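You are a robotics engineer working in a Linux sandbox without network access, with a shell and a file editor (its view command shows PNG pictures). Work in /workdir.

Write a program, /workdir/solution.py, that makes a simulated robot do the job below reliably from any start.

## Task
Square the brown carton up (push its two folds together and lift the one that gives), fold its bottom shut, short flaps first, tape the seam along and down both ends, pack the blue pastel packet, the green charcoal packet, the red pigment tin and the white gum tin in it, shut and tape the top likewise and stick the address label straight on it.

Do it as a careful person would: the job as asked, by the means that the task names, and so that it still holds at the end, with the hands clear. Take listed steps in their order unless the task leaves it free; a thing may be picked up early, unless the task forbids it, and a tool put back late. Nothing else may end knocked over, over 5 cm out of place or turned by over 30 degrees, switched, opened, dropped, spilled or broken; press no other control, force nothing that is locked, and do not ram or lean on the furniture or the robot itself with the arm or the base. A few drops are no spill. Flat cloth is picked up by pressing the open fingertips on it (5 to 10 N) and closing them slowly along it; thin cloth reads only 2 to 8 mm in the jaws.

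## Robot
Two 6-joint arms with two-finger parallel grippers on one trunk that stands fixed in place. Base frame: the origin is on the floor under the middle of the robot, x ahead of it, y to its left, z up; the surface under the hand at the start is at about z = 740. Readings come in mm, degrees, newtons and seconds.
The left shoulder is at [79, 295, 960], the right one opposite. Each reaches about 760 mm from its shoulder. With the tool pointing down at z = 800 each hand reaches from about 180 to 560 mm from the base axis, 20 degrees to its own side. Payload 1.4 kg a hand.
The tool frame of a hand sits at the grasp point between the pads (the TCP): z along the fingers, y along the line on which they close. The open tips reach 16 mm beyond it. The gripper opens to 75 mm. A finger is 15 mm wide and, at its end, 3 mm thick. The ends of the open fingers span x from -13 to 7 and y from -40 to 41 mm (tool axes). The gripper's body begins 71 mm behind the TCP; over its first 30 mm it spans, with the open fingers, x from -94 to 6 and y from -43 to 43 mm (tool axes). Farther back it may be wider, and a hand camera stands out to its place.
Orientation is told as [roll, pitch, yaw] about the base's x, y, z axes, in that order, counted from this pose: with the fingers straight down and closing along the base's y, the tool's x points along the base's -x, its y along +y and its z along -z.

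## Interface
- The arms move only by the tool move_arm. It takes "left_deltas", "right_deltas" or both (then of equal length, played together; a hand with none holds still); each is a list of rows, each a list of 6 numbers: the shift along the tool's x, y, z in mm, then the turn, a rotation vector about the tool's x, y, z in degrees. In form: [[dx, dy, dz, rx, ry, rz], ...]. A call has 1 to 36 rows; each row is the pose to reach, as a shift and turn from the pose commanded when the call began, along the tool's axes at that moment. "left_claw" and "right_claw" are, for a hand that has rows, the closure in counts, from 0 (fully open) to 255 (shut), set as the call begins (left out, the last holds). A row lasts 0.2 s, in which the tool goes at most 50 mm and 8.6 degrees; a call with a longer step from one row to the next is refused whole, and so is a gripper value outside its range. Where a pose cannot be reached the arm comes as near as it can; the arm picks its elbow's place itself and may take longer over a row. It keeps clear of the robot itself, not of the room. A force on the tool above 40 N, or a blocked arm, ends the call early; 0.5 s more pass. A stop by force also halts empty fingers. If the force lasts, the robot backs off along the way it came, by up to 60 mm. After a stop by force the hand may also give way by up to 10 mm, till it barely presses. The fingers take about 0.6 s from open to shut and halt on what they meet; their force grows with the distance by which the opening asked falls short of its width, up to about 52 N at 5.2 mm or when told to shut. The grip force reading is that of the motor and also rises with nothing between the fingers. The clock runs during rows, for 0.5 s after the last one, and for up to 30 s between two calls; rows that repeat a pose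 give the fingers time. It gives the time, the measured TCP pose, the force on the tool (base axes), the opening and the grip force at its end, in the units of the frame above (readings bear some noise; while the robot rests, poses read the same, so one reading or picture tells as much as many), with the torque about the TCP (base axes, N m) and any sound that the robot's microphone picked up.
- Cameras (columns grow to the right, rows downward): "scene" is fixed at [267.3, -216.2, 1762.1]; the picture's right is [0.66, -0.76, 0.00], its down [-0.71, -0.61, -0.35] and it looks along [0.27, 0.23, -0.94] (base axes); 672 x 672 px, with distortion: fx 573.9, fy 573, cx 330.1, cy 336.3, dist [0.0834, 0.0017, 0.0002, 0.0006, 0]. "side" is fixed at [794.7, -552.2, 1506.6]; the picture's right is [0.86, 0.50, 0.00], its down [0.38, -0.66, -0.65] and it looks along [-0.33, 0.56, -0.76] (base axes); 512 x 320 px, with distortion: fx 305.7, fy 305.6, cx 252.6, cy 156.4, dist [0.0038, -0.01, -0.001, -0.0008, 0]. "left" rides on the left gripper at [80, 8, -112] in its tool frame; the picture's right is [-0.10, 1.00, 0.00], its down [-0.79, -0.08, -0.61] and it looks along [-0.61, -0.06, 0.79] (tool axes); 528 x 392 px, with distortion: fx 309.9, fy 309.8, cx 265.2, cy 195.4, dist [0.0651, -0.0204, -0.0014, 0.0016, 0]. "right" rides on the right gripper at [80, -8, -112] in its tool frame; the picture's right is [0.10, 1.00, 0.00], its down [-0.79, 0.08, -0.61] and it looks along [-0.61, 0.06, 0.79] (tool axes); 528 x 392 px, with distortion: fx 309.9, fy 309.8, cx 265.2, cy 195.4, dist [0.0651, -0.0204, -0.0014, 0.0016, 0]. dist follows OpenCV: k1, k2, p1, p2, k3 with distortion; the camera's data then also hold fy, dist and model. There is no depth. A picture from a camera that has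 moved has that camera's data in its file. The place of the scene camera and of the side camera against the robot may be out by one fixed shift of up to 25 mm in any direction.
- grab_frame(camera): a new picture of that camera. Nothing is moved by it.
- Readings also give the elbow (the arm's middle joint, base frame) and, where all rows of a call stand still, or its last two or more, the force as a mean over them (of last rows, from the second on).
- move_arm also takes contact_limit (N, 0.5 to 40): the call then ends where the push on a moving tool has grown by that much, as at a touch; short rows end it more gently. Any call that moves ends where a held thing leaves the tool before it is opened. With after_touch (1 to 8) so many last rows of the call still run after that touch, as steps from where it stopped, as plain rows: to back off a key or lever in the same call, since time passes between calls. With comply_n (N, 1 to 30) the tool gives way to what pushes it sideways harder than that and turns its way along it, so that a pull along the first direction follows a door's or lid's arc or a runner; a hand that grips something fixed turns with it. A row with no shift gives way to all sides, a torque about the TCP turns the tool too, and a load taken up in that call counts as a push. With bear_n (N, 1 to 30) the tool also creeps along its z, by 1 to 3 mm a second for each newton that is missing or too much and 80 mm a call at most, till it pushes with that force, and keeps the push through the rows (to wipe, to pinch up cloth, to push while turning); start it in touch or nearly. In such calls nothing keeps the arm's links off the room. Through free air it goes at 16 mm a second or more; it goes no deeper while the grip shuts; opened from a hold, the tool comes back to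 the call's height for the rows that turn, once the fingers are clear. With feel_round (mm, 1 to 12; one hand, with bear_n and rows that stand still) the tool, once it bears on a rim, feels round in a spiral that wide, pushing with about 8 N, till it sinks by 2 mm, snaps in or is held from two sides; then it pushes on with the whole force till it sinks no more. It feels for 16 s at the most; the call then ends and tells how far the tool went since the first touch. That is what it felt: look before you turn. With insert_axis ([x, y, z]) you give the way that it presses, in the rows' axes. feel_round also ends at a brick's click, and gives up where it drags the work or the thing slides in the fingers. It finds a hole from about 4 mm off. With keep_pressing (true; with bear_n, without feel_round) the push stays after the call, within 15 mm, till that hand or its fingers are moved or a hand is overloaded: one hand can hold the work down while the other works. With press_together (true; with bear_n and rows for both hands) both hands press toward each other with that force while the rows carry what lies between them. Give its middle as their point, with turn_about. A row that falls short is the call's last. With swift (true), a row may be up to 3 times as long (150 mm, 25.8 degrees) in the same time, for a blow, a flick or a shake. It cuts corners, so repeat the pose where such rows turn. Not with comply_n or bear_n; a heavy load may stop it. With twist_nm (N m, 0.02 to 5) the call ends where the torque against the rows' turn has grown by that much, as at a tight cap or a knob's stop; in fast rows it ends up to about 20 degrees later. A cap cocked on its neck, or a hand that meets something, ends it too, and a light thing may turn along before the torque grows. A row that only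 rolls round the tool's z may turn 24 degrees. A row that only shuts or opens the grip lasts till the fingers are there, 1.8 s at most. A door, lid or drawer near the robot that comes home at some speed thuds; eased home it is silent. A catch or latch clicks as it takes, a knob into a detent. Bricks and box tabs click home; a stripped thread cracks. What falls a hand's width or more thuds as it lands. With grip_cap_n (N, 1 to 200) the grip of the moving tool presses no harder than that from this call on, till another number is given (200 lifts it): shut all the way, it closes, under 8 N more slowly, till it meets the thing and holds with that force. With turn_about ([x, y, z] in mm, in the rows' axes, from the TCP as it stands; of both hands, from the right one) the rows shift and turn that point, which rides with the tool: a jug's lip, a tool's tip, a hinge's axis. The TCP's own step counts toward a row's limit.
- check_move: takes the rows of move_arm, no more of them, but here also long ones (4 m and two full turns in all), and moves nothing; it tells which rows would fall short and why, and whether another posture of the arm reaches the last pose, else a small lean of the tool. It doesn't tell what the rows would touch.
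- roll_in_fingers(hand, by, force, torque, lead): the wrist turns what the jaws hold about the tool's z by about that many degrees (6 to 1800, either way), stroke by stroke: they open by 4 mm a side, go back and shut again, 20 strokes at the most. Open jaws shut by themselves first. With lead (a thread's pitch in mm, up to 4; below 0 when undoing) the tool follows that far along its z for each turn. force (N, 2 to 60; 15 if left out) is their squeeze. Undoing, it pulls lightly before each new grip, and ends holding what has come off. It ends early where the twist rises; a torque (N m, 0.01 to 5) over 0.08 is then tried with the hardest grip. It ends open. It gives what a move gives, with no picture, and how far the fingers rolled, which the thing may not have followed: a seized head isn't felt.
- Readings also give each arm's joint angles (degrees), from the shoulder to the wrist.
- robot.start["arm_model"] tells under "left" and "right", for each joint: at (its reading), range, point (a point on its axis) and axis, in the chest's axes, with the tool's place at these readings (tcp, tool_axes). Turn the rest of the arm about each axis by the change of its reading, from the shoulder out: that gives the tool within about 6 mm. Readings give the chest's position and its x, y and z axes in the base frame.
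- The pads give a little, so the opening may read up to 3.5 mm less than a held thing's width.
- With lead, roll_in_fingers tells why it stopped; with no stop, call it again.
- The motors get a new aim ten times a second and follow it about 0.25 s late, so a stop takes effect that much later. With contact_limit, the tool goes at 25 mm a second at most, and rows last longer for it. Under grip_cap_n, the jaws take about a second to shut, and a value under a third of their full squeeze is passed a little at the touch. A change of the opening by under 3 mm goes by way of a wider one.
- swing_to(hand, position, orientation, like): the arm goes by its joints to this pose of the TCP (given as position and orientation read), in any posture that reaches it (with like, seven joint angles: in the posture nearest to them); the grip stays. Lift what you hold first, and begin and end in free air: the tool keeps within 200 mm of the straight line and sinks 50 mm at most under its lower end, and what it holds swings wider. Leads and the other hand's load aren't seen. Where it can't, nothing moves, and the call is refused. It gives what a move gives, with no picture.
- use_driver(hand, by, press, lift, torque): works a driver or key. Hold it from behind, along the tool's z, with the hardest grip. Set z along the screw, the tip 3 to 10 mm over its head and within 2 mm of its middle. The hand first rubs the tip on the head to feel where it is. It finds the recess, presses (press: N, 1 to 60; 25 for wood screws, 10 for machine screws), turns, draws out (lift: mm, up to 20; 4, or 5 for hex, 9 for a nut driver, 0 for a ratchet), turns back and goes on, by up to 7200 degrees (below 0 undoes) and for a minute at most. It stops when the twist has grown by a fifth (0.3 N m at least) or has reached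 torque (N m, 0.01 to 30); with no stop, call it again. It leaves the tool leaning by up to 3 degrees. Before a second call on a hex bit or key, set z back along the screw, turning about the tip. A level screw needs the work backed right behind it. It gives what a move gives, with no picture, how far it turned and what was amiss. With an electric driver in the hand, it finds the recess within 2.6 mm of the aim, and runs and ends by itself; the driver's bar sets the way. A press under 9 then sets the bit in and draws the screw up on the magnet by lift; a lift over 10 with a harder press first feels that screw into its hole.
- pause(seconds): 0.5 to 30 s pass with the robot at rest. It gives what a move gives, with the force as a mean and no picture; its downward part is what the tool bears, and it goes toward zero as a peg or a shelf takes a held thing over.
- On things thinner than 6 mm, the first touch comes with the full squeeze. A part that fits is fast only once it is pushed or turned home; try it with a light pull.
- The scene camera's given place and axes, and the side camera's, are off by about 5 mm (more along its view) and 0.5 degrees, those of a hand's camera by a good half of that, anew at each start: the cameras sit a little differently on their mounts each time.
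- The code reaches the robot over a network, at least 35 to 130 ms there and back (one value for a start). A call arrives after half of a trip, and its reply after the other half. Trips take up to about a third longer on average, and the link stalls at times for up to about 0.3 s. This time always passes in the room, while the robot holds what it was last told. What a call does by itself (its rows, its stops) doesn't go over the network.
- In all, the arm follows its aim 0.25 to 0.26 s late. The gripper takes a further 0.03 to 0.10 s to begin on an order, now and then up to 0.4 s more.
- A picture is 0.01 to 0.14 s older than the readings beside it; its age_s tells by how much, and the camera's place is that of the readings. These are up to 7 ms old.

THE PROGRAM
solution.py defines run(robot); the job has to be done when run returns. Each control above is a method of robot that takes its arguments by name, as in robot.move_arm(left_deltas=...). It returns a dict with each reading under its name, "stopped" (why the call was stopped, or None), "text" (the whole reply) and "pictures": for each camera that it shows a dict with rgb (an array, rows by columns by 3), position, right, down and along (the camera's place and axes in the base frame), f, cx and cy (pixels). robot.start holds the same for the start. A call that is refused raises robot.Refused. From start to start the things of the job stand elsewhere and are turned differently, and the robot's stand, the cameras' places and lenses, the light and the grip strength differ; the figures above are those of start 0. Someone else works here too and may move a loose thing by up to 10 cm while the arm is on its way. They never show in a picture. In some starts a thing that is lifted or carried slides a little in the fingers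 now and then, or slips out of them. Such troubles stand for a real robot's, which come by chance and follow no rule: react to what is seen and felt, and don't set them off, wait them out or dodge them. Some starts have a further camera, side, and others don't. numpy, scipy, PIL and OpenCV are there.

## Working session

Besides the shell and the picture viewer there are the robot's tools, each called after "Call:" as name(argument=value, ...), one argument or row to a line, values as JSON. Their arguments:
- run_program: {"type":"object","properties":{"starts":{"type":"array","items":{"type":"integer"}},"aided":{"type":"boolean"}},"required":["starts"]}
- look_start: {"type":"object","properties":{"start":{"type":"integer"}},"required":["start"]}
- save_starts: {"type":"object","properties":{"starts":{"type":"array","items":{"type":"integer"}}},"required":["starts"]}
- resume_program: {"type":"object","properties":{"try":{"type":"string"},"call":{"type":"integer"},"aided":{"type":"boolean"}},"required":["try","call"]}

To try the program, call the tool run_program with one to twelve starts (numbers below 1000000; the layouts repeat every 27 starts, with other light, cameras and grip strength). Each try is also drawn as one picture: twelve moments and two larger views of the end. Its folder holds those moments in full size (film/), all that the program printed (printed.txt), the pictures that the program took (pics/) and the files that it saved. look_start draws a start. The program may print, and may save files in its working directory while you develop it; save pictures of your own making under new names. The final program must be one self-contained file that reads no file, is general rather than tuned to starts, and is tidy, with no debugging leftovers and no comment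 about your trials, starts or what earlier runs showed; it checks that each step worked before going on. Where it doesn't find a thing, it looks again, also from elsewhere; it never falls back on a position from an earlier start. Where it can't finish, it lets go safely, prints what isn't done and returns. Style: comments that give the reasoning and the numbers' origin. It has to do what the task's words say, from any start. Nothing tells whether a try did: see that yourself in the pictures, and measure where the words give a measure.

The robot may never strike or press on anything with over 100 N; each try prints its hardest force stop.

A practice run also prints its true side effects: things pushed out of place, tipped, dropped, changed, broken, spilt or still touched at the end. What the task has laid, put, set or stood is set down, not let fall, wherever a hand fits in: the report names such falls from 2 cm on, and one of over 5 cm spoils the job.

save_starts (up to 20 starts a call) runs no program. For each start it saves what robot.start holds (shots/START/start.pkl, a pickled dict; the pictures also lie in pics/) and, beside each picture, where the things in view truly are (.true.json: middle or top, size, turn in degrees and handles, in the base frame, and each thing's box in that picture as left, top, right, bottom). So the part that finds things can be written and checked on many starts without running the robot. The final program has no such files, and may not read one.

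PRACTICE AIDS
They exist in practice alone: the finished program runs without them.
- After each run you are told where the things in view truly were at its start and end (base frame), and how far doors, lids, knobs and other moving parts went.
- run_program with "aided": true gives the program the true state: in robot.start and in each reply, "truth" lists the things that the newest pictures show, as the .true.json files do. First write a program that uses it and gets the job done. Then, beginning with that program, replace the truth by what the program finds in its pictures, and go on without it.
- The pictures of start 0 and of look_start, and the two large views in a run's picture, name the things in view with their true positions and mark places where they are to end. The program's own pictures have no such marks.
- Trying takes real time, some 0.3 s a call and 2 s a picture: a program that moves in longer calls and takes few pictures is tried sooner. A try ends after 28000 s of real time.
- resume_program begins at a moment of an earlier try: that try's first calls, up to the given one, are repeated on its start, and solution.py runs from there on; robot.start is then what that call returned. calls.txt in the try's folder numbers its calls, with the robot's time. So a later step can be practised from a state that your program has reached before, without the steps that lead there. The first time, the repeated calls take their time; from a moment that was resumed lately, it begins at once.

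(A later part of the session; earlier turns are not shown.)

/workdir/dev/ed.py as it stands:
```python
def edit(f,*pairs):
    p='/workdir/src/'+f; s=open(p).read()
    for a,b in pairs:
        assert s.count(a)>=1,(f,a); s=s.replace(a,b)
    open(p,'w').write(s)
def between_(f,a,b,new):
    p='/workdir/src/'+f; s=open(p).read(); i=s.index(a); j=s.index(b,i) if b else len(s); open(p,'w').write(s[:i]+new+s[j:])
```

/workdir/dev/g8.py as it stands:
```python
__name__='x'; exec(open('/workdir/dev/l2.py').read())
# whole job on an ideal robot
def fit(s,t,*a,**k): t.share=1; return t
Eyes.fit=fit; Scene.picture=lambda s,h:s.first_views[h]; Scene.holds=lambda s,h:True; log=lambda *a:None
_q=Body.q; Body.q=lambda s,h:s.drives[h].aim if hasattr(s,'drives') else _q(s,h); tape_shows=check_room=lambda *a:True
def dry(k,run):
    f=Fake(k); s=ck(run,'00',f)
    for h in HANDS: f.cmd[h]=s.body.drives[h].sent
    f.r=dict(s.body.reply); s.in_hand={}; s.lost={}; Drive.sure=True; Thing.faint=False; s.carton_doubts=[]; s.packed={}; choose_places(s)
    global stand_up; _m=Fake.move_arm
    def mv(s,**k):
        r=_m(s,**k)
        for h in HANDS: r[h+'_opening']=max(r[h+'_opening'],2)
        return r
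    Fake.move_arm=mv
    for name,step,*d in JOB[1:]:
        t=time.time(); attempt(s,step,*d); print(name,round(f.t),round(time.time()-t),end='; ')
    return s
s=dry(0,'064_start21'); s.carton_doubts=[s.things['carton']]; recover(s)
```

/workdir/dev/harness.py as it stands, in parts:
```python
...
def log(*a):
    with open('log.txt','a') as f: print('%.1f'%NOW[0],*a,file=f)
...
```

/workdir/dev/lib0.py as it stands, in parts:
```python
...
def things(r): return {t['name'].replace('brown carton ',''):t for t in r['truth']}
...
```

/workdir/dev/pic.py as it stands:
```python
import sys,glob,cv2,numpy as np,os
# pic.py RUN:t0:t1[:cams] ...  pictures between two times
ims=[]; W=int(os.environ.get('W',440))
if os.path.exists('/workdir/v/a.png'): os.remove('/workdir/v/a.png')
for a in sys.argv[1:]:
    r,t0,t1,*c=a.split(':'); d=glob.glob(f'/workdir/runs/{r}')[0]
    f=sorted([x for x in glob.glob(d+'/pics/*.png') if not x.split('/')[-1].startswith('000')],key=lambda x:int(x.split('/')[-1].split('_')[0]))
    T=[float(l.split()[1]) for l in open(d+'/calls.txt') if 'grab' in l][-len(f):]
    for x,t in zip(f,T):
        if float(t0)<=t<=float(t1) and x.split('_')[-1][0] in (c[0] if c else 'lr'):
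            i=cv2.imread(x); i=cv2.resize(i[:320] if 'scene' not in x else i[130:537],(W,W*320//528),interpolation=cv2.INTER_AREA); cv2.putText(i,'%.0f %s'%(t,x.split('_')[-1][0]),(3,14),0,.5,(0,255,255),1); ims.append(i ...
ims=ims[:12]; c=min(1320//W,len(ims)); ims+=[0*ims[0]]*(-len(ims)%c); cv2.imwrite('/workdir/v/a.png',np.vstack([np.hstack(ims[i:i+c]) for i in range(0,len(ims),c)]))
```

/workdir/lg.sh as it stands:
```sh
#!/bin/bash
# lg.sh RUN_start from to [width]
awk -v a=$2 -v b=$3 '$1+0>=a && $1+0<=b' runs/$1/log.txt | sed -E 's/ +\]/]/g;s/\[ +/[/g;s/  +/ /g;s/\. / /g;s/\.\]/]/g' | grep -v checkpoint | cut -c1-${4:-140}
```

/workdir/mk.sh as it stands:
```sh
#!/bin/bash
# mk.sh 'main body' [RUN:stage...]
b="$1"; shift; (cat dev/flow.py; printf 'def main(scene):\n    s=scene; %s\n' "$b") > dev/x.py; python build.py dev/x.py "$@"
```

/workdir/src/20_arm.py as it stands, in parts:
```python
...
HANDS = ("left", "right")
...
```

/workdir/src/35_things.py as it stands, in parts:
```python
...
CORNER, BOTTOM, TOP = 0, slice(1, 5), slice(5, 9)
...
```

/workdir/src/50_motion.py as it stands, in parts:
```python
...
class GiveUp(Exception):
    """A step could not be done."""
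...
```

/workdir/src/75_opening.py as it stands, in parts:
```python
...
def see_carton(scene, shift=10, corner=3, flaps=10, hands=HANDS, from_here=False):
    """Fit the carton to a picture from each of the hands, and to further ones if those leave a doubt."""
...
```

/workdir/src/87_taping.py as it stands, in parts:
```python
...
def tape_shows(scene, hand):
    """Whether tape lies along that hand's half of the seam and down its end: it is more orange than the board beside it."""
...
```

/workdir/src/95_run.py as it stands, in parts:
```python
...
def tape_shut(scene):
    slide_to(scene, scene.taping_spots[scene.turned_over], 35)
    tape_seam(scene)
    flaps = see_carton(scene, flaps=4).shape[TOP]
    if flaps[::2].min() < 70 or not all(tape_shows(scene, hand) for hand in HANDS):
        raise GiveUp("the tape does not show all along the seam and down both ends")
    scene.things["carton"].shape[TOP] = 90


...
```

```bash
cd /workdir; cat src/75_opening.py; sed -n 1,70p src/80_folding.py;  sed -n 112,230p src/80_folding.py
```

```text
# ---------------------------------------------------------------- making the carton up

# Where the fingertips press on the flat carton to slide it: on its two upper walls, well apart.
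FLAT_TIPS = {"left": vec((-40, 20, 11)), "right": vec((190, 20, 13))}


def lay_out(scene):
    """Bring the flat carton to where both hands can get at its folds."""
    for _ in range(3):
        now, best = squaring_merit(scene, tuple(map(np.array, zip(scene.things["carton"].pose, scene.squaring_spot))))
        if now > best - 0.7:
            return
        drag(scene, "carton", FLAT_TIPS, scene.squaring_spot, 6)


def carton_guesses(scene):
    return dict.fromkeys([scene.things["carton"], *scene.carton_doubts])


def see_carton(scene, shift=10, corner=3, flaps=10, hands=HANDS, from_here=False):
    """Fit the carton to a picture from each of the hands, and to further ones if those leave a doubt."""
    old, views = scene.things["carton"], []
    spread = np.r_[shift, shift, 0, 0, 0, shift / 2.5, corner, np.zeros(4), np.full(4, flaps)]
    points = outline_of(old)[::3]
    for count, hand in enumerate(3 * hands):
        stay = from_here and count < len(hands)
        views.append(scene.picture(hand) if stay else scene.look(hand, points, distances=(300, 480), unlike=views))
        if count + 1 >= len(hands):
            # A fit only reaches some 20 degrees from where it begins, so the other possible states are tried too.
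            # Little shows of a flap that is folded in, so it takes more than a few points to overrule the expected state.
            fits = [scene.eyes.fit(guess, views, spread) for guess in carton_guesses(scene)]
            found = max(fits, key=lambda fit: fit.support + 8 * (fit is fits[0]))
            if found.share > 0.5:
                scene.things["carton"], scene.carton_doubts = found, []
                return found
    scene.carton_doubts = scene.carton_doubts or [old]
    raise GiveUp("the carton was not seen as expected")


def find_carton(scene):
    """Find the carton anew after a mishap, in whichever of its possible states fits best."""
    guesses, views = carton_guesses(scene), []
    points = np.vstack([outline_of(guess) for guess in guesses])
    low, high = points.min(0) - 50, points.max(0) + 30
    room = Room([*scene.parts("carton"), fixed(block(*np.c_[low, high].ravel()))])
    for hand in 2 * HANDS:
        scene.step_aside(*HANDS)
        for _ in range(2):
            views.append(scene.look(hand, points[::len(points) // 24], room, distances=(350, 520), unlike=views))
        fits = []
        for guess in guesses:
            spread = np.r_[20, 20, 0, 0, 0, 8, 10, np.zeros(4), np.full(4, 15 * (guess.build is carton_parts))]
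            nearby = next(candidates(scene.eyes, views, guess, np.arange(-32, 33, 8), scene.edges, scene.parts("carton")))[0]
            fits += [scene.eyes.fit(start, views, spread) for start in (guess, nearby)]
        found = max(fits, key=lambda fit: fit.support)
        if found.share > 0.5 and len(views) > 2:
            scene.things["carton"], scene.carton_doubts = found, []
            return
    raise GiveUp("the carton was not found")


# The push that turns the walls is great while they lie flat and falls as they rise: corner angles and newtons.
OPENING_PUSH = np.array([(0, 25), (10, 22), (20, 15), (30, 8), (45, 4), (60, 2), (75, 1), (108, 1), (114, 0)])
# Slid so far to the right, the carton stays clear of the feeder and within the right hand's reach as it leans over.
SLIDE = 110


def fold_goal(thing, hand, angle, slide=0, up=0, out=0, share=1):
    """Where a hand works on its fold of the lying carton at a corner angle, and its push."""
    u, v, _ = thing.axes.T
    push = -SIDE[hand] * np.interp(angle, *OPENING_PUSH.T) * u
    if hand == "left":
        # It holds the left fold back till the wall above that begins to lean over it.
        along, height = np.interp(angle, [108, 120, 135], [-123, -193, -263]), np.interp(angle, [108, 120, 135], [3, 63, 133])
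        lean, down = np.interp(angle, [85, 100], [35, 48]), np.interp(angle, [20, 35], [3, 1]) * (slide == 0)
        up += 12 * (slide > 0)
    else:
        # Leaning over the fold, the finger keeps it from riding up and off the tip.
        along, height = WIDTH * vec(*cs(angle)) + (115, np.interp(angle, [0, 10, 95, 135], [3, -10, -8, -14]))
        lean, down = np.interp(angle, [20, 85, 110, 135], [25, 10, 30, 35]), 2 * ramp(angle, 70, 100)
    # Once it is off the table, the right hand also points away from the robot, which eases its reach.
    forward = 20 * ramp(angle, 30, 75) * (hand == "right")
    return Goal(thing.place + (along + slide + SIDE[hand] * out) * u + (height + up) * Z,
                turn(v, -lean) @ axes_from(-Z, -v) @ about(1, -forward), share * (push - down * Z))


def squared(thing):
    """The lying carton as it comes to rest after it has been pressed open."""
    return thing.changed(np.r_[0.85 * SLIDE * thing.axes[:, 0], 0, 0, 0, 88 - thing.shape[CORNER], np.zeros(8)])


def press_open(scene, widest):
    """Push the two folds together and lead the right one, which gives, up and over to the widest angle."""
    body, start = scene.body, scene.things["carton"].shape[CORNER] - FLAT_CORNER

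    def goals(angle, **changes):
        return {hand: fold_goal(scene.things["carton"], hand, angle, **changes) for hand in HANDS}

    def follow(*stages):
        body.move({hand: [stage[hand] for stage in stages] for hand in HANDS}, rows=3)

    def lag():
        return sum(SIDE[hand] * (body.pose(hand)[0] - body.aim(hand).place) @ u for hand in HANDS)

    u = scene.things["carton"].axes[:, 0]
    scene.carton_doubts = [scene.things["carton"].changed(np.r_[share * SLIDE * u, 0, 0, 0, corner - start, np.zeros(8)])
                           for corner, share in ((0, 0), (25, 0), (55, 0), (85, 0.8))]
    body.travel(goals(start, up=70, out=17), scene.room(), dict.fromkeys(HANDS, 75))
    if not scene.confirm("carton", *HANDS):
        raise GiveUp("the carton was no longer in its place")
    body.move(goals(start, up=20, out=17, share=0), dict.fromkeys(HANDS, 0), step=12)
    body.settle(*HANDS)
    # The fingertips feel for the table, so as to catch folds that are only 7 mm thick.
    body.move({hand: goal._replace(force=-2 * Z) for hand, goal in goals(start, out=17).items()}, rows=6)
    follow(goals(start, share=0.2), goals(start, share=0.6), goals(start))
    follow(*[goals(max(angle, start)) for angle in (10, 20, 30, 45, 60, 75, 85)])
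    # A stiff carton is first lifted flat; the hands then lag, and press the harder till it gives.
    for share in (1, 4, 7, 10):
        if lag() > 40:
            follow(goals(85, share=share))
    if abs(lag()) > 45:
        raise GiveUp("the carton did not open between the fingertips")
    follow(*[goals(85, slide=slide) for slide in (1, SLIDE / 2, SLIDE)])
    follow(*[goals(angle, slide=SLIDE) for angle in (95, 108, 114, 120, (120 + widest) / 2, widest)])
    body.wait(4)
    body.move({"right": [goals(angle, slide=SLIDE, up=out / 2, out=out, share=0)["right"]
                         for angle, out in ((120, 0), (105, 5), (90, 15), (80, 50))]})
    scene.things["carton"] = squared(scene.things["carton"])


def standing(pose, corner, lower, upper):
    """The carton with an open or shut end on a table pose; lower and upper are the folds of short and long flaps."""
    foot = HEIGHT / 2 + (FLAP if lower[1] == 0 else BOARD)
    return Thing(carton_parts, (pose[0] + foot * Z, pose[1]), np.r_[corner, lower[::-1] * 2, upper[::-1] * 2])


def swing_up(thing, spot, along, pitch):
    """Poses of the fingertips as they stand the lying carton on the spot, holding its flap 30 mm from the edge."""
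    tilts, pivot = np.r_[0:91:10, 90], vec(0, HEIGHT / 2 + FLAP, 0)
    hinge = vec(WIDTH * cs(thing.shape[CORNER])[0] + along, -HEIGHT / 2, WIDTH + 1.5 * BOARD)
    # The wrist's range has them bend the flap out at first and in at the end, which about cancels.
    axes = about(0, -np.r_[np.linspace(pitch, 78, 10), 62]) @ axes_from(Y, X)
    tips = about(0, -tilts) @ (hinge - pivot) - (FLAP - 30) * axes[:, :, 2]
    # In the last pose they have let go and drawn back.
    tips[-1] = tips[-2] + 44 * Z
    # The edge that the carton turns on would jam if pushed, so it is drawn and lifted to its place in the first half.
    tips[:, 2] += np.interp(tilts, [10, 30, 50, 60, 80], [0, 8, 8, 4, 0])
    begin, end = chained(thing.pose, (pivot, np.eye(3))), chained(spot, (-(WIDTH / 2 + BOARD) * Y, np.eye(3)))
    places, axes = chained(stepped(begin, np.outer(ramp(tilts, 0, 50), pose_step(begin, end))), (tips, axes))
    # In the first pose the open jaws stand off the flap's edge.
    before = places[0] - 38 * thing.axes[:, 1] + (11 - (FLAP - 30) * cs(pitch)[1]) * Z
    return np.vstack([before, places]), axes[np.r_[0, :len(axes)]]


def stand_up(scene):
    """Lift the squared carton by its upper near flap, so that it swings over and stands on its top flaps."""
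    body, thing, room = scene.body, scene.things["carton"], scene.room("carton")
    choices, scores = [], []
    # It is set down as near to the folding spot as the right hand reaches.
    for right, along, pitch in zip(*grid(np.arange(0, 241, 20), np.arange(-60, 61, 30), [32, 40, 46])):
        spot = scene.folding_spot[0] - right * Y, scene.folding_spot[1]
        choices.append((spot, *swing_up(thing, spot, along, pitch)))
        scores.append(ease(body.arms["right"], *choices[-1][1:], room).min()
                      - right / 160 - pitch / 20 - (abs(along) > 30) - (pitch > 40))
    spot, places, axes = choices[best_of(scores, "lift the carton by its flap")[0]]
    body.travel({"left": ASIDE, "right": Goal(places[0], axes[0])}, scene.room(), {"right": 57})
    body.settle("right")
    body.move({"right": Goal(places[0] + 32 * thing.axes[:, 1] - 11 * Z)}, step=10)
    body.move({"right": Goal(places[1])}, {"right": 0}, rows=6, grip_cap_n=200)
    if not 0.5 < body.opening("right") < 7:
        raise GiveUp("the flap to lift the carton by was missed")
    scene.carton_doubts = [thing, standing(spot, thing.shape[CORNER], (0, 0), (0, 0))]
    body.move({"right": map(Goal, places[2:-1], axes[2:-1])}, step=15)
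    scene.things["carton"] = scene.carton_doubts[-1]
    body.grip("right", 45)
    body.move({"right": Goal(places[-1], axes[-1])}, step=15)


# ---------------------------------------------------------------- moving and folding the standing carton

# How far from the middle of an end wall the fingertips may press: 13 mm are left to its edges.
TIP_FIELD = vec(WIDTH, HEIGHT) / 2 - 13
# How far from the walls they begin and end.
STAND_OFF = 22
# With all its flaps open the carton is so floppy that shut fingertips, pushed together, would fold it flat again.
# Opened so far, the two fingertips of each hand keep its end walls square.
SQUARING_JAWS = 60


def floppy(carton):
    return carton.shape[1:].max() < 60


def carrying_ways(scene, poses, opening=0):
    """Places and orientations of the fingertips that go through the poses with the end walls."""
    thing, ways = scene.things["carton"], {}
    rooms = [Room(scene.parts("carton") + thing.build(pose, thing.shape)) for pose in poses]
    # The carton can swing on the fingertips as on a spindle, and would topple on if it landed rolled too far.
    # So the hands roll only 72 % of the way, and they press where it hangs at that angle by its own weight.
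    rolls = np.degrees(np.arccos(np.clip([pose[1][2] @ poses[0][1][2] for pose in poses], -1, 1)))
    frames = [pose[1] @ about(0, 0.28 * roll) for pose, roll in zip(poses, rolls)]
    volumes = [(part.shape.half.prod(), corners_of(part).mean(0)) for part in thing.parts()]
    centre = (np.average([middle for _, middle in volumes], 0, [volume for volume, _ in volumes]) - thing.place) @ thing.axes
    levels = (centre + np.outer(np.arange(50, -1, -2) * (rolls[-1] > 45), frames[-1][2]))[:, 1:]
    level = levels[np.argmax((np.abs(levels) < TIP_FIELD).all(1))]
    for hand in HANDS:
        choices = cone(-SIDE[hand] * X, 70)
        own, score = flat_on(choices, X) if opening else choices
        places = [pose[0] + pose[1] @ vec(SIDE[hand] * (LENGTH / 2 + BOARD + 4), *level) for pose in poses]
        worst = np.zeros(len(own))
        for k, gap in [(0, STAND_OFF), (-1, STAND_OFF), *[(k, 0) for k in range(len(poses))]]:
            able = np.isfinite(worst)
            worst[able] = np.minimum(worst[able], ease(scene.body.arms[hand], places[k] + SIDE[hand] * gap * frames[k][:, 0],
                                                       frames[k] @ own[able], rooms[k], opening, touching=True))
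        k = best_of(score + worst, f"press on the carton's {hand} end")
        ways[hand] = [(place, frame @ own[k]) for place, frame in zip(places, frames)]
    return ways


def carry_carton(scene, poses, squeeze=6):
    """Take the carton through the poses, its end walls pressed between the hands."""
    body, thing = scene.body, scene.things["carton"]
    opening = SQUARING_JAWS * floppy(thing)
    ways = carrying_ways(scene, poses, opening)

    def at(k, gap=0, push=0):
        inward = {hand: -SIDE[hand] * poses[k][1][:, 0] for hand in HANDS}
        return {hand: Goal(ways[hand][k][0] - gap * inward[hand], ways[hand][k][1], push * inward[hand]) for hand in HANDS}

    def follow(*stages, **options):
        body.move({hand: [stage[hand] for stage in stages] for hand in HANDS}, **options)

    body.travel(at(0, STAND_OFF), scene.room(), dict.fromkeys(HANDS, opening))
    scene.carton_doubts = [thing, Thing(thing.build, poses[-1], thing.shape)]
    body.settle(*HANDS)
    follow(at(0, 6), at(0), at(0, 0, squeeze), rows=3)
    follow(*[at(k, 0, squeeze) for k in range(1, len(poses))], step=10, rows=3)
    scene.things["carton"] = scene.carton_doubts[-1]
    follow(at(-1), at(-1, 8), at(-1, STAND_OFF), rows=3)


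def sliding_poses(thing, spot):
    axes = rz(heading(spot[1][:, 0]) - heading(thing.axes[:, 0])) @ thing.axes
    return list(zip(*poses_between(thing.pose, (vec(*spot[0][:2], thing.place[2]), axes), 4)))


def spreading_ways(scene, hand, k):
    """The best orientations for a hand to come down inside a long flap and bend it outward, their ease, and the goals."""
    thing, arm, goals = scene.things["carton"], scene.body.arms[hand], []
    choices, score = cone(-Z + 0.8 * SIDE[hand] * Y, 60)
    for angle, gap, up, push in ((0, 24, 45, 0), (0, 24, 0, 0), (0, 0, 0, 1), (-14, 0, 0, 3), (-27, 0, 0, 5)):
        frame = folded(thing, LONG, angle).parts()[3 * k + 2].pose
        goals.append(Goal(carried(frame, vec(0, 6 + gap, 63 + up))[0], None, -push * frame[1][:, 1]))
        able, room = np.isfinite(score), Room(scene.parts("carton") + folded(thing, LONG, angle - 4 - 5 * bool(push)).parts())
        score[able] += ease(arm, goals[-1].place, choices[able], room, touching=True) / 2
    best = np.argsort(-score)[:400:4]
    return choices[best], score[best], goals


def spread_long_flaps(scene):
    """Bend both long flaps a little outward: leaning in by a mere 2 degrees, their ends bar the short flaps' way."""
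    body, thing = scene.body, scene.things["carton"]
    options, merits = [[spreading_ways(scene, hand, k) for hand, k in zip(HANDS, ks)] for ks in ((0, 2), (2, 0))], []
    for left, right in options:
        balls = [arm.balls(arm.joints(goals[1].place, axes)[0], 0) for arm, (axes, _, goals) in zip(body.arms.values(), (left, right))]
        apart = ball_gap((balls[0][0][:, None], balls[0][1]), balls[1])
        merits.append(left[1][:, None] + right[1] + np.where(apart > 30, np.minimum(apart / 15, 5), -np.inf))
    option, *picks = best_of(merits, "spread the long flaps")
    ways = {hand: [goal._replace(axes=axes[pick]) for goal in goals]
            for hand, (axes, _, goals), pick in zip(HANDS, options[option], picks)}
    body.travel({hand: goals[0] for hand, goals in ways.items()}, scene.room(), dict.fromkeys(HANDS, 0))
    body.settle(*HANDS)
    scene.carton_doubts = [folded(thing, LONG, -10)]
    body.move({hand: [goals[k] for k in (1, 2, 3, 4, 4, 2, 1, 0)] for hand, goals in ways.items()}, step=12, rows=3)
    scene.things["carton"] = scene.carton_doubts[0]
    see_carton(scene, flaps=6)


def folding_ways(scene, creasing):
    """For each hand the places, orientations and pushing directions of its fingertips on its flap."""
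    thing, ways = scene.things["carton"], {}
    for hand, k in creasing.flaps.items():
        frames = [folded(thing, creasing, angle).parts()[3 * k + 2].pose for angle in creasing.angles]
        inward = thing.parts()[3 * k].pose[1][:, 1]
        places = [frame[0] + frame[1] @ vec(0, -7, radius) for frame, radius in zip(frames, creasing.radii)]
        # The fingers may lie along the flap that they bend, so it is reckoned a little further on.
        rooms = [Room([*scene.parts("carton"), *folded(thing, creasing, angle + 6).parts(), fence(thing.place, inward)])
                 for angle in creasing.angles]
        cones = [cone(cs(lean)[1] * inward - cs(lean)[0] * Z, spread) for lean, spread in zip(creasing.leans, creasing.spreads)]
        # From each place the hand must also be able to stand off.
        arm, pushing = scene.body.arms[hand], [frame[1][:, 1] for frame in frames]
        cones = [(axes, liking + np.minimum(arm.joints(place - 25 * way, axes)[1] - 6, 0) / 4)
                 for (axes, liking), place, way in zip(cones, places, pushing)]
        ways[hand] = list(zip(places, steer(arm, places, rooms, cones), pushing))
    return ways


def crease(scene, creasing):
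    """Bend two opposite flaps at once, so that the two pushes cancel, and hold them till the creases have set."""
    body, thing, ways = scene.body, scene.things["carton"], folding_ways(scene, creasing)
    angles, pushes = creasing.angles, creasing.pushes

    def at(hand, k, push=0, gap=0):
        place, axes, inward = ways[hand][k]
        return Goal(place - gap * inward, axes, push * inward)

    # A flap may lean outward, or be bent part of the way already.
    folds = {hand: thing.shape[TOP][k] for hand, k in creasing.flaps.items()}
    firsts = {hand: max(0, np.searchsorted(angles, fold) - 1) for hand, fold in folds.items()}
    body.travel({hand: at(hand, k, gap=20 + 1.2 * max(0, -folds[hand])) for hand, k in firsts.items()},
                scene.room(), dict.fromkeys(HANDS, 0))
    body.settle(*HANDS)
    rest, last = 0.62 * angles[-1], len(angles) - 1
    scene.carton_doubts = [folded(thing, creasing, pair) for pair in product(np.arange(rest, 0, -47), repeat=2)]
    body.move({hand: at(hand, k, gap=5) for hand, k in firsts.items()}, rows=3)
    extra, first = 0, min(firsts.values())
    for stage in range(first + 1, last + 2):
        # A flap that is further on than the other is pressed at once, to keep the carton from sliding.
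        ks = {hand: min(max(stage, k + 2 * (k > first)), last) for hand, k in firsts.items()}
        body.move({hand: at(hand, k, pushes[k] + extra) for hand, k in ks.items()}, rows=4)
        # The stiffness of the board is not known beforehand: what the hands lag behind is made up for.
        lags = np.array([ways[hand][k][0] - body.pose(hand)[0] for hand, k in ks.items()])
        if norm(lags).mean() > 32:
            raise GiveUp("the flaps do not give")
        extra += np.clip(0.15 * np.mean([lag @ ways[hand][k][2] for lag, (hand, k) in zip(lags, ks.items())]), -2, 2)
    body.wait(5)
    back = [k for k in range(last)[::-1] if angles[k] > rest - 30]
    body.move({hand: [*[at(hand, k, 0.4 * pushes[k] * (angles[k] > rest + 10), 4) for k in back], at(hand, back[-1], gap=25)]
               for hand in HANDS}, rows=3)
    scene.things["carton"] = scene.carton_doubts[0]
```

```bash
cd /workdir; echo 42; grep -aE '> |checkpoint' runs/081_start42/log.txt | cut -c1-60 | tr '\n' ';'; echo; grep -aB8 -m1 "> recover" runs/081_start42/log.txt | cut -c1-160;  grep -aB9 "> recover" runs/081_start42/log.txt | tail -10| cut -c1-160; echo 49; ./lg.sh 081_start49 165 200 170;  ./lg.sh 081_start49 540 660 150 | grep -av heard; echo 48; awk '$1>455&&$1<480' runs/081_start48/moves.txt | cut -c1-150
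```

```text
42
63.2 == checkpoint 00;63.2 > shift_good left red tin;116.8 == checkpoint 01;116.8 > drag carton 6;138.8 > press_open 142;176.4 == checkpoint 02;209.9 == checkpoint 03;209.9 > spread_long_flaps;239.8 > crease;281.7 == checkpoint 04;281.7 > carry_carton;309.3 > crease;345.5 == checkpoint 05;345.5 > tape_seam;345.5 > ready_gun;345.5 > take_gun;362.2 > put_gun;372.0 > take_gun;468.5 > put_gun;508.7 == checkpoint 06;508.7 > carry_carton;535.4 > carry_carton 10;566.9 > carry_carton 10;595.5 == checkpoint 07;634.4 == checkpoint 08;634.4 > shift_good left green packet;696.8 == checkpoint 09;696.8 > carry_carton;736.3 > recover;785.5 == checkpoint 10;823.6 == checkpoint 11;823.6 > carry_carton;870.3 > recover;878.6 > find_carton;904.0 > spread_long_flaps;933.9 > crease;970.1 == checkpoint 12;970.1 > carry_carton;998.3 > crease;1038.5 == checkpoint 13;1038.5 > tape_seam;1038.5 > take_gun;1134.9 > put_gun;1173.5 == checkpoint 14;1173.5 > take_gun;1191.2 > put_gun;1200.2 == checkpoint 15;1200.2 > take_label;1200.2 > carry_carton;1342.5 == checkpoint 16;1395.1 == checkpoint 17;
678.7 fit 2 share 0.62 [409.   12.2 794. ] -83.8 moved [10.4 -5.4  0. ] [91.9 90.  90.  90.  90.  -1.5  1.1 -1.5  0.1]
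696.8 fit 1 share 0.96 [374.6   6.2 745.1] 97.1 moved [-4.   1.3 -1.9] 
696.8 == checkpoint 09
696.8 pack the green packet | c 415,-5,792 hd -84 up 0,100,0 bbf=90.3 btf=-1.4 ftf=-1.4 lbf=90 lw=88.1 rw=88.1
696.8 > carry_carton
724.8 fit 2 share 0.60 [395.   14.8 794. ] -89.5 moved [-1.  -1.1  0. ] [91.9 90.  90.  90.  90.  -1.5  1.1 -1.5  0.1]
724.8 fit 2 share 0.60 [397.1  14.5 794. ] -89.4 moved [-11.9   2.3   0. ] [91.8 90.  90.  90.  90.  -1.5  1.1 -1.5  0.1]
730.2 fit 1 share 0.70 [448.5 491.6 740. ] 60.0 moved [-1.5  1.6  0. ] 
736.3 > recover
852.9 fit 2 share 0.00 [398.2  21.6 794. ] -89.5 moved [0. 0. 0.] [91.9 90.  90.  90.  90.   1.1 -1.3  0.3  0.1]
855.8 fit 3 share 0.45 [386.3 -94.2 794. ] -90.5 moved [-9.7  2.7  0. ] [92.1 90.  90.  90.  90.   1.1 -1.3  0.3  0.1]
855.8 fit 3 share 0.00 [398.2  21.6 794. ] -89.5 moved [0. 0. 0.] [91.9 90.  90.  90.  90.   1.1 -1.3  0.3  0.1]
861.1 fit 4 share 0.44 [386.6 -94.9 794. ] -90.4 moved [-9.4  1.9  0. ] [92.1 90.  90.  90.  90.   1.1 -1.3  0.3  0.1]
861.1 fit 4 share 0.00 [398.2  21.6 794. ] -89.5 moved [0. 0. 0.] [91.9 90.  90.  90.  90.   1.1 -1.3  0.3  0.1]
865.5 fit 5 share 0.47 [388.4 -93.2 794. ] -90.6 moved [-7.6  3.6  0. ] [91.8 90.  90.  90.  90.   1.1 -1.3  0.3  0.1]
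865.5 fit 5 share 0.00 [398.2  21.6 794. ] -89.5 moved [0. 0. 0.] [91.9 90.  90.  90.  90.   1.1 -1.3  0.3  0.1]
870.3 fit 6 share 0.48 [388.4 -93.8 794. ] -90.6 moved [-7.6  3.   0. ] [91.8 90.  90.  90.  90.   1.1 -1.3  0.3  0.1]
870.3 fit 6 share 0.00 [398.2  21.6 794. ] -89.5 moved [0. 0. 0.] [91.9 90.  90.  90.  90.   1.1 -1.3  0.3  0.1]
870.3 > recover
49
176.9 > shift_good left red tin
182.6 fit 1 share 0.54 [653.1 -41.8 740] 0.0 moved [2.4 -0.5 0] 
183.9 fit 1 share 0.53 [655.2 -42.4 740] 0.0 moved [2.1 -0.6 0] 
185.3 fit 1 share 0.40 [655.6 -42.4 740] 0.0 moved [0.4 0 0] 
186.5 fit 1 share 0.38 [656.1 -42.4 740] 0.0 moved [0.5 -0.1 0] 
194.4 ! shift_good the left hand cannot reach [661 -47 756]
194.4 > recover
545.4 R 549,-154,882 e 0,1,3 F 1,1,1 L 377,-10,927 e -2,4,-3 F 2,-2,-17 | c 442,-73,876 hd -41 up 0,-100,0 bbf=89.6 fbf=90.5 lbf=100 lw=87.7 rbf=98.1
547.0 R 541,-146,883 e -3,6,5 F -3,5,0 L 379,-10,928 e 0,3,-2 F 4,-4,-17 | c 442,-73,876 hd -41 up 0,-100,0 bbf=89.6 fbf=90.5 lbf=100 lw=87.7 rbf=98.1
549.1 R 542,-149,915 e -1,2,-3 F -2,4,-2 L 379,-10,928 e 0,3,-2 F 4,-4,-17 | c 442,-73,876 hd -41 up 0,-100,0 bbf=89.6 fbf=90.5 lbf=100 lw=87.7 rbf=98
550.9 R 519,-134,945 e -3,-1,-2 F 1,1,-3 L 377,-9,927 e -2,4,-4 F 2,-2,-17 | c 442,-73,876 hd -41 up 0,-100,0 bbf=89.6 fbf=90.5 lbf=100 lw=87.8 rbf=98
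552.5 R 517,-131,936 e 7,-7,-7 F 2,2,-8 L 378,-11,929 e -1,3,-2 F 2,-2,-14 | c 442,-73,876 hd -41 up 0,-100,0 bbf=90.3 fbf=90.5 lbf=100 lw=87.8 rbf=98
556.4 R 430,-58,936 e 7,-8,-7 F 0,1,-7 L 379,-11,929 e 0,3,-2 F 2,-2,-14 | c 442,-73,876 hd -41 up 0,-100,0 bbf=90.3 fbf=90.5 lbf=100 lw=87.8 rbf=98.1
562.6 fit 1 share 0.64 [440.1 -64.3 876.5] -39.9 moved [1.8 -1.1 0] [87.7 0 0 0 0 90 97.1 90 99.9]
562.6 fit 1 share 0.47 [441.1 -64.9 876.5] -40.0 moved [0.6 0.1 0] [87.7 0 0 0 0 51.7 97.1 50.5 99.9]
562.6 fit 1 share 0.64 [440.6 -64.6 876.5] -39.9 moved [0.1 0.4 0] [87.7 0 0 0 0 90 97.1 90 99.9]
576.1 allowed True [21 27 98 11 37 -6]
578.0 R 390,-25,936 e -4,1,-7 F -1,-2,-3 | c 441,-73,876 hd -41 up 0,-100,0 bbf=90.5 fbf=90.5 lbf=100 lw=87.8 rbf=98.1
579.8 R 366,-7,935 e -4,-1,-7 F -2,-1,-2 | c 441,-73,876 hd -41 up 0,-100,0 bbf=90.5 fbf=90.5 lbf=100 lw=87.8 rbf=98.1
582.3 R 335,23,907 e 4,-3,2 F -2,-1,2 | c 441,-73,876 hd -41 up 0,-100,0 bbf=90.5 fbf=90.5 lbf=100 lw=87.8 rbf=98.1
583.9 R 344,21,910 e 3,3,6 F 9,-1,-2 | c 441,-73,876 hd -41 up 0,-100,0 bbf=90.4 fbf=90.4 lbf=100 lw=87.8 rbf=98.1
585.5 R 345,23,906 e 4,4,6 F 8,-2,-3 | c 441,-73,876 hd -41 up 0,-100,0 bbf=90.4 fbf=90.4 lbf=100 lw=87.8 rbf=98.1
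587.1 R 342,19,879 e 1,1,3 F 2,-4,1 | c 441,-73,876 hd -41 up 0,-100,0 bbf=90.4 fbf=90.4 lbf=100 lw=87.8 rbf=98.1
588.9 R 336,25,878 e -6,6,1 F 6,1,-5 | c 441,-73,876 hd -41 up 0,-100,0 bbf=90.4 fbf=90.4 lbf=100 lw=87.8 rbf=98.1
590.8 R 315,43,885 e -2,5,-1 F -1,-1,3 | c 441,-74,876 hd -41 up 0,-100,0 bbf=90.4 fbf=90.4 lbf=100 lw=87.8 rbf=98.1
603.2 > put_gun
614.2 fit 1 share 0.73 [629.1 -551.8 769] 31.1 moved [1.6 -1.9 0] 
623.5 fit 2 share 0.59 [438.3 -67.2 876.5] -39.8 moved [-1.8 -2.9 0] [88 0 0 0 0 68.7 96.9 88.4 99.2]
623.5 fit 2 share 0.59 [438.3 -67.2 876.5] -39.8 moved [-1.8 -2.9 0] [88 0 0 0 0 68.7 96.9 88.4 99.2]
623.5 > recover
630.6 > tape_seam
630.6 > take_gun
634.7 fit 1 share 0.70 [628.3 -552.8 769] 31.0 moved [-0.8 -1.1 0] 
657.5 fit 2 share 0.58 [600 -198.3 1175.5] -142.7 moved [0 0 0] [-0.6 0.2 -2 1.8 0.1 -1.2]
48
455.9 travel<take_gun R 370,-640,820 e 1,4,-1 F -1,-1,4 ft 2,-4,0 o 62 g 0 lag 15 q3 81;
457.0 take_gun<fetch_gun R 368,-638,793 e 0,6,-3 F 0,-1,1 ft 1,0,0 o 62 g 0 lag 11 q3 84;
458.1 settle<take_gun R 371,-647,798 e 3,-3,2 F -1,0,5 ft 1,0,-2 o 62 g 0 lag 28 q3 83;
459.1 settle<take_gun R 366,-646,796 e -2,-3,0 F -1,0,1 ft 4,-4,-2 o 62 g 0 lag 11 q3 83;
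460.1 settle<take_gun R 369,-640,796 e 1,4,0 F 0,1,1 ft 2,-6,-2 o 62 g 0 lag 12 q3 84;
461.6 take_gun<fetch_gun R 369,-640,750 e 1,4,-1 F 2,0,-3 ft 0,0,1 o 62 g 0 lag 14 q3 86;
463.6 grip<take_gun R 370,-641,749 e 2,3,-2 F 1,0,-2 ft 0,-2,4 o 22 g 60 lag 14 q3 86;
465.2 take_gun<fetch_gun R 563,-609,789 e 4,5,6 F -1,1,1 ft 0,0,-7 o 22 g 59 lag 48 q3 85;
466.8 fetch_gun<tape_seam R 565,-618,847 e 6,-4,8 F -1,1,0 ft -1,1,-6 o 22 g 59 lag 45 q3 80;
473.6 travel<tape_seam R 557,-179,980 e 0,0,0 F -1,0,-4 ft 0,0,-4 o 22 g 59 lag 0 q3 73;
476.8 travel<look L 490,-40,1228 e 0,1,2 F 2,-3,0 ft -4,4,-6 o 0 g 0 lag 14 q3 60;
479.1 travel<look L 408,-104,1221 e -3,-3,-2 F -2,2,0 ft -2,6,-6 o 0 g 0 lag 6 q3 37;
```

```bash
cd /workdir; awk '$1>728&&$1<765' runs/081_start42/moves.txt | cut -c1-130; ./lg.sh 081_start42 725 790 150; grep -a "fold the short top" runs/081_start42/log.txt | cut -c1-100;  W=330 python dev/pic.py 081_start42:728:731 081_start42:845:871
```

```text
730.2 travel<take R 273,-558,1084 e -2,1,0 F -1,0,3 ft 0,1,-3 o 0 g 41 lag 17 q3 95; L 447,494,813 e -3,4,2 F 1,0,-7 ft 0,0,2 o 72
731.3 take<pack L 445,495,796 e -3,3,2 F 1,1,-8 ft 0,-1,2 o 72 g 0 lag 15 q3 75;
732.3 settle<take L 448,490,790 e -1,-1,-4 F 1,-1,-3 ft 0,1,1 o 72 g 0 lag 12 q3 76;
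733.3 settle<take L 444,487,795 e -4,-5,1 F 0,0,6 ft 0,0,-2 o 72 g 0 lag 22 q3 76;
734.2 settle<take L 452,494,796 e 4,3,2 F 1,0,-2 ft -4,-3,0 o 72 g 0 lag 9 q3 75;
735.4 take<pack L 450,494,773 e 1,3,1 F 1,0,-6 ft 1,1,2 o 72 g 0 lag 14 q3 78;
736.3 take<pack L 452,495,769 e 4,4,13 F 2,0,-11 ft 1,2,8 o 71 g 0 lag 27 q3 78;
737.3 draw_back<recover L 453,495,774 e 1,0,5 F -1,0,3 ft 0,1,-2 o 72 g 0 lag 18 q3 78; R 273,-557,1085 e -1,2,-1 F -2,1,3 ft 0,0,
738.5 grip<draw_back L 451,495,774 e -1,0,5 F -1,0,3 ft 0,0,-1 o 74 g 0 lag 18 q3 78;
740.0 grip<draw_back R 272,-558,1085 e -1,1,-1 F -2,1,3 ft 1,-1,-1 o 15 g 0 lag 10 q3 95;
742.2 draw_back<recover L 457,502,876 e -6,-1,3 F 0,0,-2 ft 4,4,1 o 74 g 0 lag 8 q3 81; R 237,-518,1141 e -2,2,1 F -1,0,0 ft 1,-1,
743.4 grip<recover L 457,502,876 e -6,-1,3 F 0,0,-2 ft 5,3,0 o 74 g 0 lag 8 q3 81;
744.5 travel<hunt R 275,-558,1083 e 0,1,-2 F 1,-1,0 ft -1,3,-4 o 15 g 0 lag 12 q3 95;
747.4 travel<look L 291,474,929 e -2,-4,4 F 0,1,2 ft 1,4,-1 o 74 g 0 lag 9 q3 110;
751.4 travel<take L 494,454,813 e -3,-3,2 F 0,0,2 ft -5,-2,-1 o 74 g 0 lag 8 q3 57;
752.5 take<pack L 496,461,794 e -4,1,0 F 0,1,-5 ft 1,1,1 o 74 g 0 lag 15 q3 58;
753.5 settle<take L 504,460,794 e 5,0,0 F 0,1,-2 ft -3,-2,1 o 74 g 0 lag 8 q3 56;
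754.5 settle<take L 492,461,795 e -7,0,1 F 0,1,1 ft 5,1,-1 o 74 g 0 lag 16 q3 58;
755.4 settle<take L 501,460,796 e 2,0,2 F 1,0,-1 ft -8,-4,-1 o 74 g 0 lag 11 q3 57;
756.6 take<pack L 498,458,771 e -1,-2,-1 F 0,1,-7 ft 0,-1,2 o 74 g 0 lag 15 q3 59;
757.5 take<pack L 499,458,755 e -1,-2,-1 F 0,1,-7 ft 0,-1,1 o 74 g 0 lag 16 q3 61;
760.5 grip<take L 498,459,752 e -1,-1,-4 F 0,0,-5 ft -3,-3,3 o 47 g 22 lag 13 q3 61;
761.6 take<pack L 498,458,770 e -1,-3,-2 F 0,0,6 ft 0,0,-3 o 47 g 22 lag 28 q3 59;
762.7 pack<attempt L 502,456,808 e 3,-4,1 F 0,-1,5 ft 3,2,-3 o 47 g 21 lag 23 q3 55;
730.2 fit 1 share 0.70 [448.5 491.6 740] 60.0 moved [-1.5 1.6 0] 
736.3 > recover
747.4 fit 1 share 0.73 [497.2 457.3 740] 0.0 moved [3.2 1.3 0] 
751.4 fit 1 share 0.73 [499.3 460.3 740] 0.0 moved [2.1 3 0] 
767.3 fit 1 share 0.63 [396.4 17.3 794] -89.1 moved [1.4 2.5 0] [91.9 90 90 90 90 1.2 -4 -2.4 0.1]
785.5 fit 1 share 0.63 [434.9 12.6 764.6] -89.1 moved [3.9 -1.2 -6.4] 
785.5 pack the red tin | c 402,12,792 hd -89 up 0,100,0 btf=-1.3 fbf=90.3 ftf=-1.5 lbf=90 lw=88.1 rw=88.1
970.1 fold the short top flaps | c 391,-101,793 hd -91 up 0,100,0 btf=-6.9 ftf=-4.7 lbf=89.8 ltf=100
```

View /workdir/v/a.png

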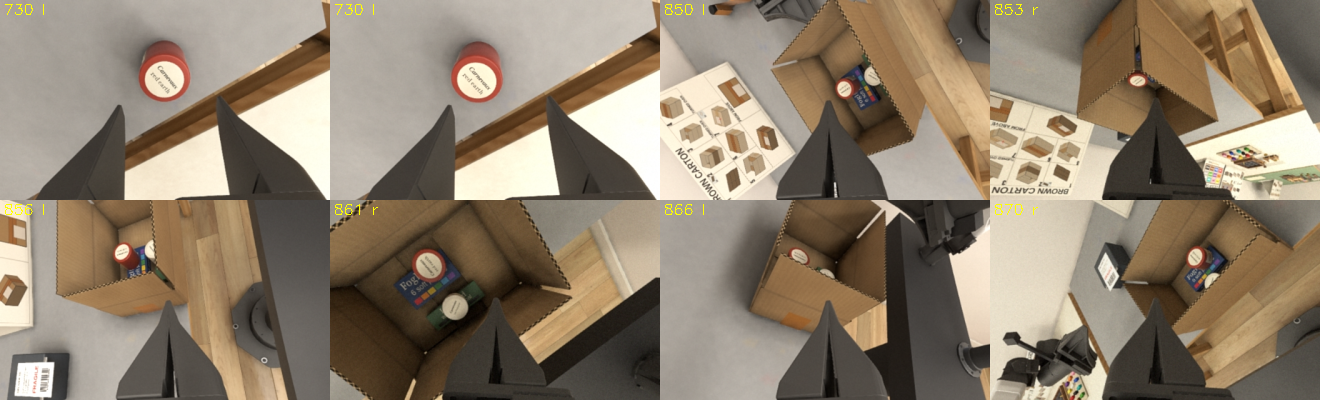

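```bash
cd /workdir; python - <<'E'
import glob,re,collections,numpy as np
best=collections.defaultdict(lambda:(0,0))
for f in glob.glob('runs/0[78]*_start*/log.txt'):
    for l in open(f,errors='ignore'):
        m=re.match(r'(\S+) fit (\d+) share (\S+) \[.*\] \[(.*)\]\s*$',l)
        if m and len(m[4].split())==9:
            k=(f[5:-8],m[1]); best[k]=max(best[k],(float(m[3]),int(m[2])))
v=np.array([b[0] for b in best.values()]); print(len(v),np.percentile(v,[1,3,10,25,50,90]))
print([(k[0],k[1],b) for k,b in sorted(best.items()) if b[0]<=.5 and b[1]>2 and float(k[1])>100])
E
```

```text
1327 [0.     0.1556 0.51   0.58   0.63   0.75  ]
[('071_start44', '699.6', (0.48, 3)), ('071_start52', '1257.5', (0.5, 3)), ('074_start35', '363.0', (0.0, 3)), ('074_start35', '374.1', (0.0, 4)), ('074_start35', '387.1', (0.0, 5)), ('074_start35', '406.3', (0.0, 6)), ('074_start35', '454.1', (0.0, 4)), ('074_start35', '481.2', (0.49, 6)), ('074_start35', '514.3', (0.45, 8)), ('074_start35', '620.3', (0.5, 3)), ('074_start35', '664.5', (0.0, 3)), ('074_start35', '673.9', (0.0, 4)), ('074_start35', '686.7', (0.0, 5)), ('074_start35', '702.3', (0.0, 6)), ('074_start35', '755.7', (0.19, 4)), ('074_start35', '785.1', (0.21, 6)), ('074_start35', '819.7', (0.21, 8)), ('074_start51', '352.9', (0.13, 4)), ('074_start51', '383.9', (0.0, 6)), ('074_start51', '418.0', (0.2, 8)), ('074_start51', '484.8', (0.0, 4)), ('074_start51', '512.5', (0.0, 6)), ('074_start51', '548.7', (0.0, 8)), ('074_start51', '612.0', (0.0, 4)), ('074_start51', '643.5', (0.0, 6)), ('074_start51', '688.0', (0.5, 8)), ('074_start51', '750.1', (0.0, 3)), ('075_start51', '352.5', (0.14, 4)), ('075_start51', '390.5', (0.16, 6)), ('075_start51', '432.0', (0.17, 8)), ('075_start51', '500.6', (0.0, 4)), ('075_start51', '531.2', (0.0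, 6)), ('075_start51', '572.8', (0.22, 8)), ('075_start51', '640.1', (0.0, 4)), ('075_start51', '671.6', (0.17, 6)), ('075_start51', '713.2', (0.0, 8)), ('076_start51', '378.6', (0.0, 3)), ('076_start51', '389.6', (0.0, 4)), ('076_start51', '401.0', (0.0, 5)), ('076_start51', '414.6', (0.0, 6)), ('076_start51', '472.0', (0.3, 4)), ('076_start51', '505.9', (0.27, 6)), ('076_start51', '546.0', (0.17, 8)), ('076_start51', '618.0', (0.0, 4)), ('076_start51', '649.0', (0.22, 6)), ('076_start51', '687.8', (0.22, 8)), ('076_start51', '763.4', (0.14, 4)), ('076_start51', '795.0', (0.0, 6)), ('076_start51', '833.9', (0.12, 8)), ('078_start35', '909.1', (0.5, 3)), ('078_start35', '913.5', (0.5, 4)), ('078_start35', '920.1', (0.5, 5)), ('081_start42', '855.8', (0.45, 3)), ('081_start42', '861.1', (0.44, 4)), ('081_start42', '865.5', (0.47, 5)), ('081_start42', '870.3', (0.48, 6)), ('081_start45', '1242.4', (0.47, 3)), ('081_start45', '1250.1', (0.49, 4)), ('081_start45', '1253.0', (0.49, 5))]
```

```bash
cd /workdir; python - <<'E'
exec(open('/workdir/dev/ed.py').read())
edit('75_opening.py',('''            if found.share > 0.5:
''','''            # The more views there are, the less likely is a chance fit.
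            if found.share > 0.53 - 0.015 * len(views):
'''),('''        if found.share > 0.5 and len(views) > 2:''','''        if found.share > 0.53 - 0.012 * len(views) and len(views) > 2:'''))
edit('95_run.py',('''    flaps = see_carton(scene, flaps=4).shape[TOP]
    if flaps[::2].min() < 70 or not all(tape_shows(scene, hand) for hand in HANDS):
        raise GiveUp("the tape does not show all along the seam and down both ends")
    scene.things["carton"].shape[TOP] = 90
''','''    # The tape's edge can pass for that of a raised flap in one pair of pictures, but hardly in two.
    for _ in range(2):
        scene.things["carton"].shape[TOP] = 90
        if see_carton(scene, flaps=4).shape[TOP][::2].min() > 70:
            break
    else:
        raise GiveUp("a flap has come up under the tape")
    if not all(tape_shows(scene, hand) for hand in HANDS):
        raise GiveUp("the tape does not show all along the seam and down both ends")
    scene.things["carton"].shape[TOP] = 90
'''))
E
python dev/g8.py | tail -3; ./mk.sh "stages(s)"
```

```text
clear the table 74 4; square the carton up 123 2; stand the carton up 147 1; fold the short bottom flaps 192 7; fold the long bottom flaps 243 4; tape the bottom 364 3; turn the carton over 435 2; pack the blue packet 461 0; pack the green packet 490 0; pack the red tin 517 0; pack the white tin 547 0; fold the short top flaps 612 6; fold the long top flaps 660 3; tape the top 764 2; put the gun back 781 0; lay the label on 900 2; press the label on 953 0; 
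```

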